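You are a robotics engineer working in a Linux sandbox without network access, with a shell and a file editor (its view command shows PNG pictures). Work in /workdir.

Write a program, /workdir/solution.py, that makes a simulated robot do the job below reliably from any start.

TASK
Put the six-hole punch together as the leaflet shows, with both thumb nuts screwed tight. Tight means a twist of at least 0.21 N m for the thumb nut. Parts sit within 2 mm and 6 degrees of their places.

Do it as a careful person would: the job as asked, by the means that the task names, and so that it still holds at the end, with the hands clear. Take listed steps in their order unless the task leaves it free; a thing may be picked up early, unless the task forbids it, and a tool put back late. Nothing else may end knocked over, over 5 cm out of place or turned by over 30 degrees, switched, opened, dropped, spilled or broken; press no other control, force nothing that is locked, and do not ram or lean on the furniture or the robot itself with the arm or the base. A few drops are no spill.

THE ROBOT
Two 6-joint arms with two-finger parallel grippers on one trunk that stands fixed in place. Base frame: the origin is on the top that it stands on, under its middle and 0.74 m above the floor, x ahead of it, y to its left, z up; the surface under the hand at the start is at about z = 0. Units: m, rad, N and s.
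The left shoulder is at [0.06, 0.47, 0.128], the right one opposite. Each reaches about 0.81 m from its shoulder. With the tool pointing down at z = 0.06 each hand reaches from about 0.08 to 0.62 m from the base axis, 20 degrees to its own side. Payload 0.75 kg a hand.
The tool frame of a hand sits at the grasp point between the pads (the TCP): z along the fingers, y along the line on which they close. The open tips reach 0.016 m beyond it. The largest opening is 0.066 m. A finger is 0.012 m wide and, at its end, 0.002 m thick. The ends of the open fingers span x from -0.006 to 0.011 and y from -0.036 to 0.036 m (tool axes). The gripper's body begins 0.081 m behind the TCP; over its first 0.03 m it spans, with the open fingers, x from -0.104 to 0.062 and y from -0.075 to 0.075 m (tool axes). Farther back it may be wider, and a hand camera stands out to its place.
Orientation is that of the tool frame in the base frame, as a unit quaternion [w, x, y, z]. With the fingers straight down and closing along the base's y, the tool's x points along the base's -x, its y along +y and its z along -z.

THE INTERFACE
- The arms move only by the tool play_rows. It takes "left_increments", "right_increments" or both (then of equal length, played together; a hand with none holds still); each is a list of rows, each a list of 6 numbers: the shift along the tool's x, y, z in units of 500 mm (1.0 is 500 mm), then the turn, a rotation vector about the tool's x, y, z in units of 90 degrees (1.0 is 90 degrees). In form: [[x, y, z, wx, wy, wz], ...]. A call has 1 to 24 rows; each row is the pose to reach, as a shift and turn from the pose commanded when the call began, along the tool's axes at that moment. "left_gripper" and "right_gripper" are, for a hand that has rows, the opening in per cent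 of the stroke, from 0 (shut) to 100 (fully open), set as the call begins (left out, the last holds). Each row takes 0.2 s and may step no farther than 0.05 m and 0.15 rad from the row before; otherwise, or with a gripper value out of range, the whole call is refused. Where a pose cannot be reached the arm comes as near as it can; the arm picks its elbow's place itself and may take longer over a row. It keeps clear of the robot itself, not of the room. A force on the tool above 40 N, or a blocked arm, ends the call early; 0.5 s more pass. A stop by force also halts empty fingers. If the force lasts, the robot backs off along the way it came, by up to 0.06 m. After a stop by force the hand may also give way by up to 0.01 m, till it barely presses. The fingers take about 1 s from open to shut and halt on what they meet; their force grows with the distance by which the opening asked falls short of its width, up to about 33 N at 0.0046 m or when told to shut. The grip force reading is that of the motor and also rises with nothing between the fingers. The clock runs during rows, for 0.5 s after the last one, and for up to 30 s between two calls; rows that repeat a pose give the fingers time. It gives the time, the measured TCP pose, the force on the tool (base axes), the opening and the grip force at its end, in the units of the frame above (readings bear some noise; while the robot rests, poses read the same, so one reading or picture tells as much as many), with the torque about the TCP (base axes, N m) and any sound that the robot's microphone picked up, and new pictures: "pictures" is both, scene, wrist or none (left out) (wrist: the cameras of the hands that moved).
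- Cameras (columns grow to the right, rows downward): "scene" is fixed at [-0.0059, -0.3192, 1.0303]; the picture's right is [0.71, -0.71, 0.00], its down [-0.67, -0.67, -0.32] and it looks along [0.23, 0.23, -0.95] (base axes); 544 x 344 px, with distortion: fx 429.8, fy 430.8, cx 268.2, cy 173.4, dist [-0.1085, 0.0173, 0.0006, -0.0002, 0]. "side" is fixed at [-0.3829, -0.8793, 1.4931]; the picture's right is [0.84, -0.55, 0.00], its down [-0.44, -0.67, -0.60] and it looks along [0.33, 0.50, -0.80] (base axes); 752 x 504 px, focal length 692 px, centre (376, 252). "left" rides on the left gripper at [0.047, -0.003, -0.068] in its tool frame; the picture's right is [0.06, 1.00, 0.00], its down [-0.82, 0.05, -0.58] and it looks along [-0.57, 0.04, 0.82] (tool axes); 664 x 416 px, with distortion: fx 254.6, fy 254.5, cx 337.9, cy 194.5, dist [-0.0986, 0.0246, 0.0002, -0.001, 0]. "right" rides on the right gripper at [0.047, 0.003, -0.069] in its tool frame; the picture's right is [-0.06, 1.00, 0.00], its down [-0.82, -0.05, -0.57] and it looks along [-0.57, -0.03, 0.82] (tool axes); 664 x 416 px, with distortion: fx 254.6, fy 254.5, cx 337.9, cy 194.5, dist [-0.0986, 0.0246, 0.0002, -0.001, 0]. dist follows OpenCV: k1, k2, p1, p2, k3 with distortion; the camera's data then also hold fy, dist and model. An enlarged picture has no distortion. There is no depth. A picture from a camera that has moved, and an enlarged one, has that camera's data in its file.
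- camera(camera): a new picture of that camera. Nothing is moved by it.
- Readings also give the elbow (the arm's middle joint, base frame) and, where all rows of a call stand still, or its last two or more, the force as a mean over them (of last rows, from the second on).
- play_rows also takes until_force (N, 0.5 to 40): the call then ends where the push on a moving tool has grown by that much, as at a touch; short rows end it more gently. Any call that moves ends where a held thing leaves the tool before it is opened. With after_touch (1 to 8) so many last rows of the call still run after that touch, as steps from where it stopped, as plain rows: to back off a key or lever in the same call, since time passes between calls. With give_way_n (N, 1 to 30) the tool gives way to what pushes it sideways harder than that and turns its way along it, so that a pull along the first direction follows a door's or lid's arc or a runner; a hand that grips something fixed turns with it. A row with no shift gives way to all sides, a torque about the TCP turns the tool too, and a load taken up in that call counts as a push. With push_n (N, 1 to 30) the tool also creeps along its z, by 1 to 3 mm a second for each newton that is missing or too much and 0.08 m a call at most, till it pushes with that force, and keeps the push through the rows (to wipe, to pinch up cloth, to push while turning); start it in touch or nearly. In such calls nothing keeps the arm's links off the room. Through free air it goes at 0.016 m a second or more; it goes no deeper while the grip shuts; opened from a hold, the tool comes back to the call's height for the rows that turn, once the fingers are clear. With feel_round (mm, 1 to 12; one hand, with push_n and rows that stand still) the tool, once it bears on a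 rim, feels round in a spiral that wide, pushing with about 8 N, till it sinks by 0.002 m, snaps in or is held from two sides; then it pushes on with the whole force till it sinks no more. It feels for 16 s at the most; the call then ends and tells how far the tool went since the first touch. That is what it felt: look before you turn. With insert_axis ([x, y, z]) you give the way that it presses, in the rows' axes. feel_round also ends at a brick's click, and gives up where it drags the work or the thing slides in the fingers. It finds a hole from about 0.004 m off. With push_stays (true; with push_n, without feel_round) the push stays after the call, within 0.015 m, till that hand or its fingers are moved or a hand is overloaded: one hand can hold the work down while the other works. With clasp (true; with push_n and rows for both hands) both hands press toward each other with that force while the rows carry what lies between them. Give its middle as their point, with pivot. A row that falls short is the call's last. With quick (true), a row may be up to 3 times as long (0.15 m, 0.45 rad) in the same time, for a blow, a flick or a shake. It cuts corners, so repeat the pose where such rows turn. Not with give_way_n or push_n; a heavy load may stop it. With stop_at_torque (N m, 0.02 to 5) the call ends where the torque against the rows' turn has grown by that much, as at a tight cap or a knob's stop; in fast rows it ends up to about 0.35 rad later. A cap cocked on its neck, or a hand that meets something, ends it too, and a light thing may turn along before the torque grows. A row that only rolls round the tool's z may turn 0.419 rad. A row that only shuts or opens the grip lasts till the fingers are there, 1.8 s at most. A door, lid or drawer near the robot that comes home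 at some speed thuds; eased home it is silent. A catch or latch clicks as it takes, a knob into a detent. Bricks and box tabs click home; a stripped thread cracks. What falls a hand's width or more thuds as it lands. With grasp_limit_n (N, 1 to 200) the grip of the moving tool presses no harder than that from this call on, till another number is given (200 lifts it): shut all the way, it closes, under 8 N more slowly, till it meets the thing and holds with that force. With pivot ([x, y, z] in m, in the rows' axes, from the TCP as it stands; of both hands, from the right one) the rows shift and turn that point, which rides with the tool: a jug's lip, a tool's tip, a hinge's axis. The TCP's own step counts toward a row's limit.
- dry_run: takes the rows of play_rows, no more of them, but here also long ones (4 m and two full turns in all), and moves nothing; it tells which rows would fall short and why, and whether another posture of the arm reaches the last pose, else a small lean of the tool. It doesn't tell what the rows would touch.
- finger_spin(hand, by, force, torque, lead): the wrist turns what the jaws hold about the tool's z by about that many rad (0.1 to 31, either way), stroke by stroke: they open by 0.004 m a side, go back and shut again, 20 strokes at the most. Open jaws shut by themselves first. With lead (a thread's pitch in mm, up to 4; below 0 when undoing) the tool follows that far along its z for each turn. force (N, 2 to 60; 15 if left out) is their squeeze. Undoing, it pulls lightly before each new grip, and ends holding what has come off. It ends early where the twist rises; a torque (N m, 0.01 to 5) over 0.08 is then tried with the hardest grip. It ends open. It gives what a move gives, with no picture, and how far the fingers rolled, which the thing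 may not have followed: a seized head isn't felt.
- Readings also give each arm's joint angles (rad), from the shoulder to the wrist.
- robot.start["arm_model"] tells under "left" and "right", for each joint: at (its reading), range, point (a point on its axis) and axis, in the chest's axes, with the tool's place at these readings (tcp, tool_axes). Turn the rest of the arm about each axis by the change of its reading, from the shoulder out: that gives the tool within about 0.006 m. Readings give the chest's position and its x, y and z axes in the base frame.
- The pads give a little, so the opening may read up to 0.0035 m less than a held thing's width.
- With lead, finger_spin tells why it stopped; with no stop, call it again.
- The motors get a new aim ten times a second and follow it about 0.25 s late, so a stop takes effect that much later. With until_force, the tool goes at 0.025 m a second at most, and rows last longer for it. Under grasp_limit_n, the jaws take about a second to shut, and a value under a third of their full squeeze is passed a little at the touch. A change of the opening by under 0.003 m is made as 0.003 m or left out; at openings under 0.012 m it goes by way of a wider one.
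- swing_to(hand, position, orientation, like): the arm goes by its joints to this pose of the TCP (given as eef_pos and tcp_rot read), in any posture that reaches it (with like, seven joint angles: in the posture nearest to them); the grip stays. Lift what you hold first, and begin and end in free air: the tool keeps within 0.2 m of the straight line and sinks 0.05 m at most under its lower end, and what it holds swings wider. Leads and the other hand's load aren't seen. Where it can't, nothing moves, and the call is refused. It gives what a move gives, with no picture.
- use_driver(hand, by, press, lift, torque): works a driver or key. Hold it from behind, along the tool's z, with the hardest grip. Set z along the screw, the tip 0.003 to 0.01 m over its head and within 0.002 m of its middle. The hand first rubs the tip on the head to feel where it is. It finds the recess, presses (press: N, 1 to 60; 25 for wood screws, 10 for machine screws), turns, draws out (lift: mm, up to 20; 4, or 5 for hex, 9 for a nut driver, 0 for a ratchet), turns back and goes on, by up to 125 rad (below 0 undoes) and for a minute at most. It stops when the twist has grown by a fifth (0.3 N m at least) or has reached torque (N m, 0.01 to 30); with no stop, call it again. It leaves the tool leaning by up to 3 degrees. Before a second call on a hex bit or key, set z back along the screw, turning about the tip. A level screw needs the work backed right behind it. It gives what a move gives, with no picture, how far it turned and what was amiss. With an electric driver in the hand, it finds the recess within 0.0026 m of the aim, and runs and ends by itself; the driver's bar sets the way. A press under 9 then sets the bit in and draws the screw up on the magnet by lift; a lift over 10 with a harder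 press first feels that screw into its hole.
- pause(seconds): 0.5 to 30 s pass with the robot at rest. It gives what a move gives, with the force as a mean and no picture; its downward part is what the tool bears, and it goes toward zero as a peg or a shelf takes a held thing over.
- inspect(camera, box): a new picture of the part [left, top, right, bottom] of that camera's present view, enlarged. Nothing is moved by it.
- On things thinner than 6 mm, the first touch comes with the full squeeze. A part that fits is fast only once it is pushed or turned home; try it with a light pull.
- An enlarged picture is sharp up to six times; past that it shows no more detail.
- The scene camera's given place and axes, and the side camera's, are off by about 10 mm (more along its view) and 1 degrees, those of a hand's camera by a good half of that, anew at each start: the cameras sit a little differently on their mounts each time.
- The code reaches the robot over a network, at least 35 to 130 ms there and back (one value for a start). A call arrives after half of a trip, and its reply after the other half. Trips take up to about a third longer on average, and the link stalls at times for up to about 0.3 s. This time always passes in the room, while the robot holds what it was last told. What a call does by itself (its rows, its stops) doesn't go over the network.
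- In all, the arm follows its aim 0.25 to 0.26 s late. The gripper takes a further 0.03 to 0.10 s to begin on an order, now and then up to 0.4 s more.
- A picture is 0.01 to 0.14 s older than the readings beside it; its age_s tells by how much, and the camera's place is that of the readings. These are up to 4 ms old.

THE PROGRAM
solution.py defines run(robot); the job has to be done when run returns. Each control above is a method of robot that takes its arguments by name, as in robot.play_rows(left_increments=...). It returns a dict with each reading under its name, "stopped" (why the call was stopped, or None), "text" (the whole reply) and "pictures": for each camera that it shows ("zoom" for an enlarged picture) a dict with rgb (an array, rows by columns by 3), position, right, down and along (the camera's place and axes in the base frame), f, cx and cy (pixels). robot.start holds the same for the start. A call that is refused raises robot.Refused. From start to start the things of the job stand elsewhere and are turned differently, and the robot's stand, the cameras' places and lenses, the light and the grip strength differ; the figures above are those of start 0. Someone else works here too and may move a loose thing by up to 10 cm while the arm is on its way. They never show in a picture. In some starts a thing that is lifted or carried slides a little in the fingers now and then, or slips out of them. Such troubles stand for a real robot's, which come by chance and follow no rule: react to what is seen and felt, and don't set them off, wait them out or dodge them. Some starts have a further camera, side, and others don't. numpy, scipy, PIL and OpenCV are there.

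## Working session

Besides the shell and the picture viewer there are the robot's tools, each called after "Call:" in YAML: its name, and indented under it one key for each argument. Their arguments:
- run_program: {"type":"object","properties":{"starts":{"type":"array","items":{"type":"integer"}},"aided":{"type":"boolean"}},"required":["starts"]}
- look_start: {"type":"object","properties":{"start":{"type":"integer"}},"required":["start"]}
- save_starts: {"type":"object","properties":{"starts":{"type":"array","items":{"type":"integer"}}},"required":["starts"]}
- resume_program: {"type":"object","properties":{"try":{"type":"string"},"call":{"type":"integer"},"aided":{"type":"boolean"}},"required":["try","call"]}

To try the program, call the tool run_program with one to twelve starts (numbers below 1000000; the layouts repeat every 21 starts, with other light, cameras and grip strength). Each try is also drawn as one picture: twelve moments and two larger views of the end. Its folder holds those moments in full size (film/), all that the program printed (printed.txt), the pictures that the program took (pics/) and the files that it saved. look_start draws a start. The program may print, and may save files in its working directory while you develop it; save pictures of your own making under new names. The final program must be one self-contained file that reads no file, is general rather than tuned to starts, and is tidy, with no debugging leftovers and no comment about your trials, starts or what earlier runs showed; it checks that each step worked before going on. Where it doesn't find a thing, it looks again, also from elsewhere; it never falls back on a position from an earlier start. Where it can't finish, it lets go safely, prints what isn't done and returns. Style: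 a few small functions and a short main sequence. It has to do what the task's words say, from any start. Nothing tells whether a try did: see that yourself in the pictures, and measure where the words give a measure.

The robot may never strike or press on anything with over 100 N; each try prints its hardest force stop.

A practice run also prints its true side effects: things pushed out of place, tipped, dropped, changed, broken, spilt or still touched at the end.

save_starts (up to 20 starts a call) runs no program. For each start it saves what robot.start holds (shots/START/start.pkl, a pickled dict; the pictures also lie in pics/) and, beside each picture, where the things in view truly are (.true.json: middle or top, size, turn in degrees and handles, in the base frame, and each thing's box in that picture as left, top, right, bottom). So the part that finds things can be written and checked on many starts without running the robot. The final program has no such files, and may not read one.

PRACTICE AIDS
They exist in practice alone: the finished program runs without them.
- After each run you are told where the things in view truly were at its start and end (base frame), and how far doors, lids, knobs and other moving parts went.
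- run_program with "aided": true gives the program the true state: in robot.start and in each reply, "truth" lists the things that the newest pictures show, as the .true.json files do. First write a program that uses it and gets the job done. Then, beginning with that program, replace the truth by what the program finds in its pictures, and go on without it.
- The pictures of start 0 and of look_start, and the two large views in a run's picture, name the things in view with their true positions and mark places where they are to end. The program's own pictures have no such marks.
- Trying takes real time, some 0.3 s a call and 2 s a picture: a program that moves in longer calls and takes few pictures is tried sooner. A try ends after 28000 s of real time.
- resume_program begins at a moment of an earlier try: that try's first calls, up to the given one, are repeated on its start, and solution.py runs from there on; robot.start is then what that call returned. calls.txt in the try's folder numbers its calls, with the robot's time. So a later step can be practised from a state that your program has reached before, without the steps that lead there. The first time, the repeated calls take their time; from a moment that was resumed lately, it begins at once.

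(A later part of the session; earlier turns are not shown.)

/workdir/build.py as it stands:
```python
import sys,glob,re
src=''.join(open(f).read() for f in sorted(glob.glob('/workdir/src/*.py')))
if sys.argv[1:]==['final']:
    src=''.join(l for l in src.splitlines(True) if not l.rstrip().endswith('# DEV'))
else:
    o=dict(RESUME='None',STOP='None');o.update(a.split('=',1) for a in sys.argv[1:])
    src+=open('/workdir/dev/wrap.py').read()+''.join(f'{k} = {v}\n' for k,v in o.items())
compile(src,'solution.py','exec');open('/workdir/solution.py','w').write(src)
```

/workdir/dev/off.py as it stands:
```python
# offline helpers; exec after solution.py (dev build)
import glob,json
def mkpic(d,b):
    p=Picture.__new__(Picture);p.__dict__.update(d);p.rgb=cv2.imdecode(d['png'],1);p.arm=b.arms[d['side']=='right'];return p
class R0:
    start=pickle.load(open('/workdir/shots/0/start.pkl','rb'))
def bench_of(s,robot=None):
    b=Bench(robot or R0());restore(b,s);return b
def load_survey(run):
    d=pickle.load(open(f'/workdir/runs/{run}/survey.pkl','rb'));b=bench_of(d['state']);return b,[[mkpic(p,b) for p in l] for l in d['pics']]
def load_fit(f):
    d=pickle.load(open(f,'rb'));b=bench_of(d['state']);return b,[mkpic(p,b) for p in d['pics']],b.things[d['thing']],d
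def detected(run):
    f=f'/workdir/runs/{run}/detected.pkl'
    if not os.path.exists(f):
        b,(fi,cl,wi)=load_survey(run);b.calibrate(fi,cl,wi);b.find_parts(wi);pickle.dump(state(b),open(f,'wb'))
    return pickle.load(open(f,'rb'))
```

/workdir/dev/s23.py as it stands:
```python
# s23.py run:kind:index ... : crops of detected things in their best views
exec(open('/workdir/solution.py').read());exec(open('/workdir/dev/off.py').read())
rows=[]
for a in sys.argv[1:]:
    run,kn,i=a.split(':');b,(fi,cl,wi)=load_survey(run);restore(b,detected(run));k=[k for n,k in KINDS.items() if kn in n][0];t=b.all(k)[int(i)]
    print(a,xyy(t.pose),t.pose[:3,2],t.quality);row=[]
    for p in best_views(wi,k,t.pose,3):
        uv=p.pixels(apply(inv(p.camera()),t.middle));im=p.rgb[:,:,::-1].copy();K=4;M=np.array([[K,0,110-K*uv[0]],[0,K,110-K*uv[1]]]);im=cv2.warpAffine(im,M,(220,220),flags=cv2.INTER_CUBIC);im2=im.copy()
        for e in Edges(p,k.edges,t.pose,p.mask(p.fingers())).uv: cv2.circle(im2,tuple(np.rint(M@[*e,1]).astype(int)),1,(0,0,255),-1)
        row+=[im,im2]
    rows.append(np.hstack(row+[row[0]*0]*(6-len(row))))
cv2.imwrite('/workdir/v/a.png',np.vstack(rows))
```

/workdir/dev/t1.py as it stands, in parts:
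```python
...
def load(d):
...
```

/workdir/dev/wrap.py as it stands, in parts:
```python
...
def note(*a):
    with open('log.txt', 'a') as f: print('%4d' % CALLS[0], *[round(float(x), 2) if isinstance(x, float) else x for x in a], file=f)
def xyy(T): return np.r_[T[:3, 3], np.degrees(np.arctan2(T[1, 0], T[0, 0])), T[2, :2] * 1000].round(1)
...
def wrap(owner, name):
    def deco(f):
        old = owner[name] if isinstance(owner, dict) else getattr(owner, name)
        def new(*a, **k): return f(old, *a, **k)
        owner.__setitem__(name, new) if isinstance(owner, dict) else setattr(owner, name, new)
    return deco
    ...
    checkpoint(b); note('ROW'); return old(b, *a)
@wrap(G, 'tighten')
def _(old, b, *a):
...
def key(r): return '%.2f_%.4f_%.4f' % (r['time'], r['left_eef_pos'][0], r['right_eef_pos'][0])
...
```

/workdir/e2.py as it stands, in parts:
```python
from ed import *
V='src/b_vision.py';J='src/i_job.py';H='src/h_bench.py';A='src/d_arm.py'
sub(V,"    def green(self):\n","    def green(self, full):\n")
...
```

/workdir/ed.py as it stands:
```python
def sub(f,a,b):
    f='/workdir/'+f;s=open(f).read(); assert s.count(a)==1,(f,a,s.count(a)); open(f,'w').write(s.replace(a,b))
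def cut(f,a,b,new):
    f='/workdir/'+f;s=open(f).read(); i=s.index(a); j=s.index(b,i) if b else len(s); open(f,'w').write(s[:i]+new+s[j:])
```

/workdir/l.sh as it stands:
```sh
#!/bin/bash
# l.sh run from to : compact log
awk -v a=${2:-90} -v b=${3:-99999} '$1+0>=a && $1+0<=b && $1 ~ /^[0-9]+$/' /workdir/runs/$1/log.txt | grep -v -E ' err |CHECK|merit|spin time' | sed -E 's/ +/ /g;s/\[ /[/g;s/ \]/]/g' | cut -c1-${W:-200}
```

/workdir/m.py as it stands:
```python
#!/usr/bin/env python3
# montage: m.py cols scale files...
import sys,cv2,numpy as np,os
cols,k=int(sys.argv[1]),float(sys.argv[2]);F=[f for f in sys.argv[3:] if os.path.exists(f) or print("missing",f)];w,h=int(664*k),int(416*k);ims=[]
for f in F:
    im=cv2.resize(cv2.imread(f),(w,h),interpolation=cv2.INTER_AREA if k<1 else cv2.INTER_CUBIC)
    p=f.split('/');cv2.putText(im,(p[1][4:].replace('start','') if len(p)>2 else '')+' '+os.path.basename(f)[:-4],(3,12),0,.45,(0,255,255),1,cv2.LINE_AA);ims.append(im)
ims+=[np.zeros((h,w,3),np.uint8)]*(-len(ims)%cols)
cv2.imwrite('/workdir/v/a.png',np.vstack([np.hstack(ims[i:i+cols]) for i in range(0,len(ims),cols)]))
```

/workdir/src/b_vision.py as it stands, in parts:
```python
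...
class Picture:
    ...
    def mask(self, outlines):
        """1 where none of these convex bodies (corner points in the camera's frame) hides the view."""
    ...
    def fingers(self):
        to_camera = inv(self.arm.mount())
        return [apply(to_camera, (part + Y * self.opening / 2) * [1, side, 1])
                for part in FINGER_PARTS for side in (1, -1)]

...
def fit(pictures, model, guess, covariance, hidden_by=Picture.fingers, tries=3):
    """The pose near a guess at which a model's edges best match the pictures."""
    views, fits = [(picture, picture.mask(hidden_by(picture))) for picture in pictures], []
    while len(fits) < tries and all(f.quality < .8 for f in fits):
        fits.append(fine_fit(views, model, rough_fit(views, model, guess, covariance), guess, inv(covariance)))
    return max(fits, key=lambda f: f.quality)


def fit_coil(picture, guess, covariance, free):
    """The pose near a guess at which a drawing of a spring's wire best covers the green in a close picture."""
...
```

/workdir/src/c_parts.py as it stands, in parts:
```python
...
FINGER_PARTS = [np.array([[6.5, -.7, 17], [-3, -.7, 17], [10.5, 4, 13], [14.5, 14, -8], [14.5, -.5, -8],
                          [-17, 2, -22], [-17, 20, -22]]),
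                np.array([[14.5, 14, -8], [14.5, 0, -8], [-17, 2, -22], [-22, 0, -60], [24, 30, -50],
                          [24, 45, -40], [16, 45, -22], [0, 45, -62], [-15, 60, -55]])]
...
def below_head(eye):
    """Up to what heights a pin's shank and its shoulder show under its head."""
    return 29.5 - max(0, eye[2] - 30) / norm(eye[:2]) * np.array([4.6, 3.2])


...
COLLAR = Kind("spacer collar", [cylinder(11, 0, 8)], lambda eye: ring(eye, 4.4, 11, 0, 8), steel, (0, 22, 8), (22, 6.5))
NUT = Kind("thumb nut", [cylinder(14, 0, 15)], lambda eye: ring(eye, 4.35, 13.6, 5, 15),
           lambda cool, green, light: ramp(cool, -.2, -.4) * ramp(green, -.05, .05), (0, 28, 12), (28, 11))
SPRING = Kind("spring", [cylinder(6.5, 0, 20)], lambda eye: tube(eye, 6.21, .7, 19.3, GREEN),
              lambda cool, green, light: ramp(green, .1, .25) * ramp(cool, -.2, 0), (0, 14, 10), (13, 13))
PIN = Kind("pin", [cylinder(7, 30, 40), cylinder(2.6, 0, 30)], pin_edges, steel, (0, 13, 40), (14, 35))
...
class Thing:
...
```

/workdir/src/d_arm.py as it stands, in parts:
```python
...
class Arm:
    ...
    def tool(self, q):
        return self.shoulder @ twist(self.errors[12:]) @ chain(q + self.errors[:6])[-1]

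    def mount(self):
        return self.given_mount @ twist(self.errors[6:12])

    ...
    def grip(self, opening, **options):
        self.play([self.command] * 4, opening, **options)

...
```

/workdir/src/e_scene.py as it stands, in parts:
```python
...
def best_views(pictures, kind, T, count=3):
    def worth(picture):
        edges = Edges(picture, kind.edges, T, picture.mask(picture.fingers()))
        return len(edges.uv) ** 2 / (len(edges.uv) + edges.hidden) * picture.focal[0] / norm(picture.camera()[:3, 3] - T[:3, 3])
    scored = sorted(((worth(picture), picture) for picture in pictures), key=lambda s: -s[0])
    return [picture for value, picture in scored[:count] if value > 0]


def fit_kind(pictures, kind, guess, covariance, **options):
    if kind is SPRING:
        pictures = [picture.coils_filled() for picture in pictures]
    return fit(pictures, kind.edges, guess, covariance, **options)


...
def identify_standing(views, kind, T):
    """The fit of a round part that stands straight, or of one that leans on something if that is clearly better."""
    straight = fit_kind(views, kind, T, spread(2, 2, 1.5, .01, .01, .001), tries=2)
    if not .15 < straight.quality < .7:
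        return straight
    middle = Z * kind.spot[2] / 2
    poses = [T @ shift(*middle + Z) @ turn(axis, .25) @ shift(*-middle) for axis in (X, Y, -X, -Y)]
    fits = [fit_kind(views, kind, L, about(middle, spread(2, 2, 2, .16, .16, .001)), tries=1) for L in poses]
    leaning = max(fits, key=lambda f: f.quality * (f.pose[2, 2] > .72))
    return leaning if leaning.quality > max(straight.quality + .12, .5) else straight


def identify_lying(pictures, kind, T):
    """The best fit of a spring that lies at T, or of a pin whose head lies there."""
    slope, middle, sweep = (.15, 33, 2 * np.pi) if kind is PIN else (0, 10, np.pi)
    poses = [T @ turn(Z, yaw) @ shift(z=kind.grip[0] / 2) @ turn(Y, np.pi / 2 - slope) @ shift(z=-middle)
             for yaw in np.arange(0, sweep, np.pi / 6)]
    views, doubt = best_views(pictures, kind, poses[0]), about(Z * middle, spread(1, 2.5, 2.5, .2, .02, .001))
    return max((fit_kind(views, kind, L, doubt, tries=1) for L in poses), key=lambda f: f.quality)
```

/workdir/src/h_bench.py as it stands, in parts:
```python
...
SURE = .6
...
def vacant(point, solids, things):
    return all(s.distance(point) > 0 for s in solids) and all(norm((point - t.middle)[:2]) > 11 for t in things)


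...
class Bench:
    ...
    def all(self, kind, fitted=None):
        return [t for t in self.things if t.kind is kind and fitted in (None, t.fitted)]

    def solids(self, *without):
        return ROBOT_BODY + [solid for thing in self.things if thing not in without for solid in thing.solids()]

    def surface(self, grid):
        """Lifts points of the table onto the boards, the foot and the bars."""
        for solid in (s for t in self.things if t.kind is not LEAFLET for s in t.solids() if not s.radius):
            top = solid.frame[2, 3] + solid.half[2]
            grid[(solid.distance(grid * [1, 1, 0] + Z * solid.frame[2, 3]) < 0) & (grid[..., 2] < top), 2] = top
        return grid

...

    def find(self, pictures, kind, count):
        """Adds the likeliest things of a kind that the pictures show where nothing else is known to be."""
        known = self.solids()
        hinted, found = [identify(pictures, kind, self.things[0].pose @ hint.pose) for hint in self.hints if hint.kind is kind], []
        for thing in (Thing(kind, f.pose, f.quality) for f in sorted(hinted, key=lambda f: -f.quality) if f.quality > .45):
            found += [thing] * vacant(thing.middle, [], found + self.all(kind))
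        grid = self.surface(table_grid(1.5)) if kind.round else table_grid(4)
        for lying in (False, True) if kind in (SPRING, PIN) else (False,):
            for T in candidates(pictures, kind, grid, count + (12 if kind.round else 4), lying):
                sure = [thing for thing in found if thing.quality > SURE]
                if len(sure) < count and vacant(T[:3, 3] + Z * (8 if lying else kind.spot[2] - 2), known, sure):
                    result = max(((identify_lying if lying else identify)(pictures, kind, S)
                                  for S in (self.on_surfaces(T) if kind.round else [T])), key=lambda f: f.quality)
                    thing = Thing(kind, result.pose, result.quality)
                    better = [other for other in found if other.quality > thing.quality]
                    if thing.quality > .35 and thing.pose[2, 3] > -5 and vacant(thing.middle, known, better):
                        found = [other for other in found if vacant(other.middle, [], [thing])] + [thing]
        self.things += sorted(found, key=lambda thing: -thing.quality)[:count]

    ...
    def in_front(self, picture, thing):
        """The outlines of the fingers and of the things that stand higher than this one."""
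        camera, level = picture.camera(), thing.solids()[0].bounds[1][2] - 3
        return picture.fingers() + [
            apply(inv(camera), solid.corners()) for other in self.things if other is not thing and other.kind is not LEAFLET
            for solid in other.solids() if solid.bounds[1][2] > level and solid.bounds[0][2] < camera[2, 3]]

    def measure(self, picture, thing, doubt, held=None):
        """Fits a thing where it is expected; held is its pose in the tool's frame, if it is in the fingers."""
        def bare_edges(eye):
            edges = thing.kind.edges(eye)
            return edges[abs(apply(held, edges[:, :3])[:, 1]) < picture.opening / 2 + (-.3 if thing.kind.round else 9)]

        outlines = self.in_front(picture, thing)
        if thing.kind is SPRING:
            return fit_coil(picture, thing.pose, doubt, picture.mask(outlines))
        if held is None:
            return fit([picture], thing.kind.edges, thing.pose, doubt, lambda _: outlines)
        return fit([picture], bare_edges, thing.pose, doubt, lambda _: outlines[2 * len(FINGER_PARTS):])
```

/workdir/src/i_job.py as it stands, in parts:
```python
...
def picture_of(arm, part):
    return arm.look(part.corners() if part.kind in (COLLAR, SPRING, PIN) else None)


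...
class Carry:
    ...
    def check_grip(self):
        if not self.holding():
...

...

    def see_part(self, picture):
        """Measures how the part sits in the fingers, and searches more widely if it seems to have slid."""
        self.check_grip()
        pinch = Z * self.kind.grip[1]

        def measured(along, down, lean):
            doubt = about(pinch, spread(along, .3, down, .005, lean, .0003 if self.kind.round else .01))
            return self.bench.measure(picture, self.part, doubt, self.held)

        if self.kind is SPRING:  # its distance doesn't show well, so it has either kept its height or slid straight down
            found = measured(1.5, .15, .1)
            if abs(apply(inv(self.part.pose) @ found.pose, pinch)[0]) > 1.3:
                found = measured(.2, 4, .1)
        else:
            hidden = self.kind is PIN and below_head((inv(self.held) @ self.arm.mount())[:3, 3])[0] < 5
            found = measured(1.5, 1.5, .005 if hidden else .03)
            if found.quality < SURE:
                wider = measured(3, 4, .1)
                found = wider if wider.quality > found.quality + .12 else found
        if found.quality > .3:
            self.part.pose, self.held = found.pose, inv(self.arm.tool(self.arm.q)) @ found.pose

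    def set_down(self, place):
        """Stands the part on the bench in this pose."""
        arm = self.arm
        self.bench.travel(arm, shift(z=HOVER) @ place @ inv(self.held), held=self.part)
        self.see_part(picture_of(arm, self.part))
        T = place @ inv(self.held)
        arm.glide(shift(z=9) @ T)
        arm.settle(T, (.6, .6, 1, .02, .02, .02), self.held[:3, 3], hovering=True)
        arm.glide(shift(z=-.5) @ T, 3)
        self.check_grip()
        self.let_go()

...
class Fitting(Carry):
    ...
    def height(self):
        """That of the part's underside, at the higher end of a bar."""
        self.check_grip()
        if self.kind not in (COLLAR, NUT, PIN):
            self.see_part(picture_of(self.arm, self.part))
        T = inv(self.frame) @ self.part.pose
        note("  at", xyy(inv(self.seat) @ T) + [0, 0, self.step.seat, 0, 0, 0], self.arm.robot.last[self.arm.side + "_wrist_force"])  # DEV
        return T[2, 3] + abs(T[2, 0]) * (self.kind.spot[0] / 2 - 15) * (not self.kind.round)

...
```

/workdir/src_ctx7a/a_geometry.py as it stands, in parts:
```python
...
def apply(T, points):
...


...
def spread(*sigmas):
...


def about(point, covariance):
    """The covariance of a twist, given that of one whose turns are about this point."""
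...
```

```bash
cd /workdir; export OMP_NUM_THREADS=1; python3 dev/s23.py 015_start33:nut:1 015_start33:pin:5 015_start31:spring:5 013_start16:pin:5
```

```text
015_start33:nut:1 [ 327.6  277.6    3.7    2.7 -305.8   49.1] [ 0.31 -0.04  0.95] 0.9076923076923077
015_start33:pin:5 [ 146.5 -283.6    0.4    0.6  -91.2 -117.8] [0.09 0.12 0.99] 0.684981684981685
015_start31:spring:5 [522.6  67.9   0.3   2.6 246.2 -99.9] [-0.25  0.09  0.96] 0.7062937062937062
013_start16:pin:5 [  22.2 -228.     0.1   -1.7 -201.2  -59.1] [0.2  0.05 0.98] 0.7695852534562212
```

View /workdir/v/a.png

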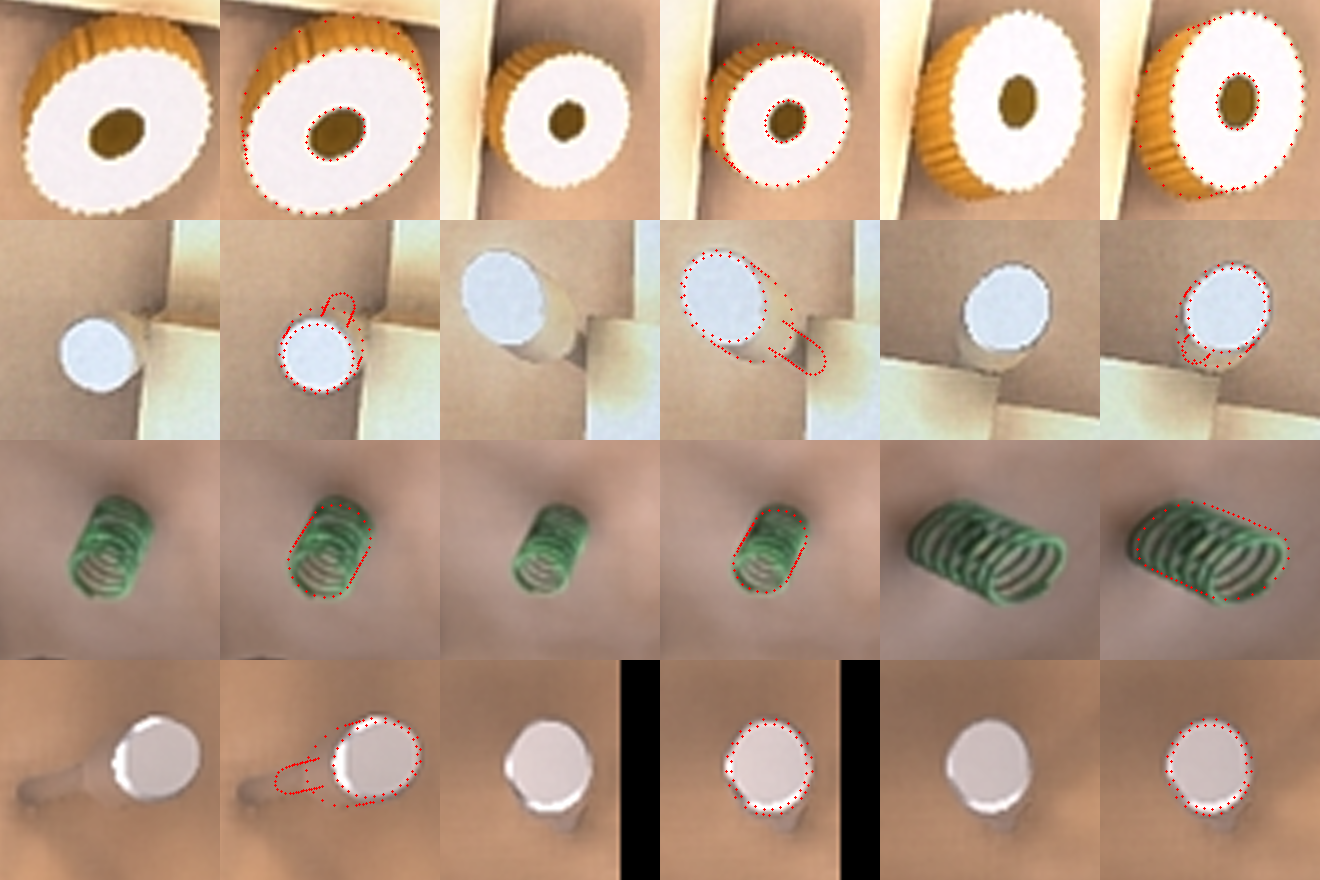

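```bash
cd /workdir; cat > /tmp/e.py <<'E'
from ed import *
sub('src/e_scene.py','''    """The fit of a round part that stands straight, or of one that leans on something if that is clearly better."""''','''    """The fit of a round part that stands straight, or of a squat one that leans on an edge if that is clearly better."""''')
sub('src/e_scene.py',"    if not .15 < straight.quality < .7:","    if kind in (SPRING, PIN) or not .15 < straight.quality < .7:")
sub('src/e_scene.py','''def identify_lying(''','''def identify_placed(pictures, kind, T, hidden_by):
    """The best fit of a part that was let go on the punch near T, where it may lean; of a pin, only the head shows."""
    views = best_views(pictures, kind, T)
    doubt = spread(1.5, 1.5, 1.5, .12, .12, .001) if kind.round else spread(2, 2, 5, .02, .06, .01)
    return fit(views, head_edges, T, doubt, hidden_by) if kind is PIN else fit_kind(views, kind, T, doubt, hidden_by=hidden_by)


def identify_lying(''')
cut('src/h_bench.py','        known = self.solids()\n        hinted','        grid = self.surface(','''        known, found = self.solids(), self.find_placed(pictures, kind)
''')
sub('src/h_bench.py','''    def find(self, pictures, kind, count):''','''    def find_placed(self, pictures, kind):
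        """The parts of a kind that show where the hints, which are given in the foot's frame, say that one may have been left."""
        seen, found = [], []
        for hint in (Thing(kind, self.things[0].pose @ hint.pose) for hint in self.hints if hint.kind is kind):
            result = identify_placed(pictures, kind, hint.pose, lambda picture: self.in_front(picture, hint))
            seen.append(Thing(kind, result.pose, result.quality))
            note("  hint", kind.name, xyy(inv(self.things[0].pose) @ result.pose), result.quality)  # DEV
        for thing in sorted(seen, key=lambda thing: -thing.quality):
            if thing.quality > .45 and vacant(thing.middle, [], found + self.all(kind)):
                found.append(thing)
        return found

    def find(self, pictures, kind, count):''')
E
PYTHONPATH=. python3 /tmp/e.py; python3 build.py; export OMP_NUM_THREADS=1; timeout 400 python3 dev/fake.py 009_start9; grep -n "CHECKPOINT" runs/015_start22/log.txt | sed -n '18,30p' | tr '\n' ' '; ./l.sh 015_start22 925 946 | cut -c1-140; ./l.sh 015_start29 540 560 | cut -c1-140; grep CHECKP runs/015_start29/log.txt | tail -5
```

```text
The punch is put together.
time 1243 calls 710 cpu 43
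-0.94 -0.07 1.29 -2.7 4.76 5.49 2.27 3.32 4.12 0.48 3.03 2.69 2.37 3.39 2.26 2.2 1.6 3.14 3.1
549: 885 CHECKPOINT 1773.9 565: 905 CHECKPOINT 1816.0 593: 943 CHECKPOINT 1920.9 608: 961 CHECKPOINT 1956.9 642:1040 CHECKPOINT 2109.1 662:1063 CHECKPOINT 2155.5 680:1086 CHECKPOINT 2204.1  926 at [1.2 0.2 11.9 0.1 -1.1 0.1] [-0.6, -4.2, -0.9]
 928 at [1.1 -0.6 11.4 0.1 7. -5.8] [0.9, 2.1, 1.4]
 930 at [0.9 -0.2 9.8 0. 5.3 -3.1] [0.0, 1.1, 0.8]
 932 at [0.2 0.3 8. 0.1 2.8 -1.9] [-2.2, -4.1, -1.6]
 933 at [2.3 0.1 7.5 0. 13.6 -3.1] [0.4, 1.9, 3.9]
 934 at [0.2 0. 6.6 0.2 5.1 -3.7] [0.6, -0.3, 2.4]
 935 at [0.6 -0.2 6.1 -0.1 8.2 -1.9] [2.2, 5.3, 7.6]
 937 at [0.9 1.5 4.3 0.1 5. -2.6] [1.1, 5.6, 5.0]
 939 at [-0.4 -0.5 2.1 -0.1 1.2 -2.7] [-0.2, 3.6, 7.7]
 940 grip 19 18.6 0.1
 942 fit pin q 0.59 [-0.19 0.32 -1.42 -56.79 -41.68 -0.]
 944 PLAN pin right pick [369.2 -163.7 0.2 105.] pitch 0 to [165. 12. 31. 75.] open 26 0 1s 1
 946 fit pin q 0.61 [-0.07 0.7 0.63 4.45 -1.33 -0.]
 543 fit spring q 0.6310336 [-0.8 0.11 0.12 -0.84 -19. 0.]
 543 fit guide bar q 0.76 [-0.22 -1.02 -0.71 -1.18 0.2 -9.14]
 548 settle 3 [0.24 0.12 -0.02] [-2. -12. -13.]
 551 fit spring q 0.6213912 [0.05 0.07 0.1 0.39 -4.15 -0.]
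 551 at [0.8 -0.1 12. -1.1 7.9 -10.1] [-0.3, 1.0, 1.0]
 552 grip 18 18.2 0.1
 554 fit spring q 0.7724908 [0.75 -1.83 2.88 -311.14 -93.25 -0.]
 555 grip 18 18.2 0.1
 556 SETBACK the spring has not stayed in its place 
 678 CHECKPOINT 1324.2
 737 CHECKPOINT 1443.4
 802 CHECKPOINT 1575.0
 863 CHECKPOINT 1674.3
 929 CHECKPOINT 1809.9
```

```bash
cd /workdir; cat > /tmp/e.py <<'E'
from ed import *
cut('src/h_bench.py','    def measure(',None,'''    def measure(self, picture, thing, doubt, held=None, model=None):
        """Fits a thing where it is expected; held is its pose in the tool's frame, if it is in the fingers."""
        def bare_edges(eye):
            edges = model(eye)
            return edges[abs(apply(held, edges[:, :3])[:, 1]) < picture.opening / 2 + (-.3 if thing.kind.round else 9)]

        outlines, model = self.in_front(picture, thing), model or thing.kind.edges
        if thing.kind is SPRING:
            return fit_coil(picture, thing.pose, doubt, picture.mask(outlines))
        if held is None:
            return fit([picture], model, thing.pose, doubt, lambda _: outlines)
        return fit([picture], bare_edges, thing.pose, doubt, lambda _: outlines[2 * len(FINGER_PARTS):])


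''')
cut('src/i_job.py','    def see_part(','    def set_down(','''    def see_part(self, picture, sunk=False):
        """Measures how the part sits in the fingers, and searches more widely if it seems to have slid.
        A pin's lean shows only by its shank, which its head or, once it has sunk in, its spring may hide."""
        self.check_grip()
        pinch, eye = Z * self.kind.grip[1], (inv(self.held) @ self.arm.mount())[:3, 3]
        model = head_edges if self.kind is PIN and (sunk or below_head(eye)[0] < 5) else None

        def measured(along, down, lean):
            doubt = about(pinch, spread(along, .3, down, .005, .003 if model else lean, .0003 if self.kind.round else .01))
            return self.bench.measure(picture, self.part, doubt, self.held, model)

        if self.kind is SPRING:  # its distance doesn't show well, so it has either kept its height or slid straight down
            found = measured(1.5, .15, .1)
            if abs(apply(inv(self.part.pose) @ found.pose, pinch)[0]) > 1.3:
                found = measured(.2, 4, .1)
        else:
            found = measured(.3 if model else 1.5, 1.5, .03)
            if found.quality < SURE:
                wider = measured(3, 4, .1)
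                found = wider if wider.quality > found.quality + .12 else found
        if found.quality > .3:
            self.part.pose, self.held = found.pose, inv(self.arm.tool(self.arm.q)) @ found.pose

''')
sub('src/i_job.py','''        if self.kind not in (COLLAR, NUT, PIN):
            self.see_part(picture_of(self.arm, self.part))''','''        if self.kind not in (COLLAR, NUT):
            self.see_part(picture_of(self.arm, self.part), sunk=True)''')
sub('src/i_job.py',"measured(.3 if model else 1.5, 1.5, .03)","measured(.3 if model and sunk else 1.5, 1.5, .03)")
sub('dev/wrap.py',"@wrap(G, 'tighten')","""@wrap(Bench, 'side_view')
def _(old, b, *a):
    p = old(b, *a); note('  side view', p.arm.side); return p
@wrap(G, 'tighten')""")
E
PYTHONPATH=. python3 /tmp/e.py; python3 build.py; export OMP_NUM_THREADS=1; timeout 400 python3 dev/fake.py 009_start0; sed -n '940,946p' runs/015_start22/calls.txt
```

```text
The punch is put together.
time 1299 calls 746 cpu 39
-0.68 0.61 2.21 -2.41 3.98 5.57 4.05 5.76 5.49 2.82 4.57 1.21 2.78 2.29 2.78 -1.06 1.91 0.44 3.26
940 1916.2 s play_rows
941 1919.5 s play_rows
942 1919.6 s inspect
943 1920.9 s pause
944 1921.7 s dry_run
945 1925.7 s play_rows
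946 1925.8 s inspect
```

Call:
resume_program:
  try: "015_start22"
  call: 943

```text
start 22: the program ran to its end; ended at 1921 s after 0 calls; force stops 0; side effects: none; picture: runs/016_start22/film.png
truly, at the start (base frame, m): punch foot middle [0.16, 0.04, 0.029], turned 91.0 degrees; die plate middle [0.288, 0.05, 0.015], turned -90.0 degrees; guide bar middle [0.346, 0.05, 0.042], turned -90.0 degrees; press bar middle [0.401, 0.05, 0.03], turned -90.0 degrees; punch spring middle [0.033, 0.307, 0.01], turned -137.0 degrees; punch spring middle [0.35, 0.233, 0.01], turned -78.0 degrees; punch spring middle [0.46, 0.211, 0.01], turned -126.0 degrees; punch spring middle [0.527, 0.027, 0.01], turned 144.0 degrees; punch spring middle [0.056, 0.15, 0.01], turned 40.0 degrees; spacer collar middle [0.484, 0.289, 0.004], turned -133.0 degrees; punch pin middle [-0.014, -0.253, 0.02], turned -152.0 degrees; punch pin middle [0.389, -0.087, 0.02], turned -175.0 degrees; punch pin middle [0.387, -0.125, 0.02], turned 49.0 degrees; punch pin middle [0.039, -0.064, 0.02], turned -59.0 degrees; punch pin middle [0.326, -0.122, 0.02], turned 61.0 degrees; punch pin middle [0.366, -0.16, 0.02], turned -69.0 degrees
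truly, at the end (base frame, m): punch foot middle [0.16, 0.04, 0.029], turned 91.0 degrees; die plate middle [0.16, 0.04, 0.019], turned -89.0 degrees; guide bar middle [0.16, 0.04, 0.06], turned 91.0 degrees; press bar middle [0.401, 0.05, 0.03], turned -90.0 degrees; punch spring middle [0.161, -0.023, 0.051], turned 113.0 degrees; punch spring middle [0.162, 0.001, 0.053], turned -114.0 degrees; punch spring middle [0.158, 0.104, 0.051], turned -62.0 degrees; punch spring middle [0.159, 0.066, 0.051], turned 158.0 degrees; punch spring middle [0.161, 0.017, 0.052], turned 103.0 degrees; punch spring middle [0.159, 0.084, 0.051], turned -124.0 degrees; spacer collar middle [0.158, 0.165, 0.026], turned 174.0 degrees; punch pin middle [0.162, -0.023, 0.051], turned 149.0 degrees; punch pin middle [0.389, -0.087, 0.02], turned -175.0 degrees; punch pin middle [0.387, -0.125, 0.02], turned 49.0 degrees; punch pin middle [0.162, 0.004, 0.057], turned 77.0 degrees; punch pin middle [0.326, -0.122, 0.02], turned 61.0 degrees
, line 1864, in _
    s = pickle.load(open('/workdir/states/%s.pkl' % key(r.start), 'rb')); restore(b, s); CALLS[0] = s['call']
                    ~~~~^^^^^^^^^^^^^^^^^^^^^^^^^^^^^^^^^^^^^^^^^^^^^^^
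FileNotFoundError: [Errno 2] No such file or directory: '/workdir/states/1920.90_0.2967_0.1594.pkl'
```

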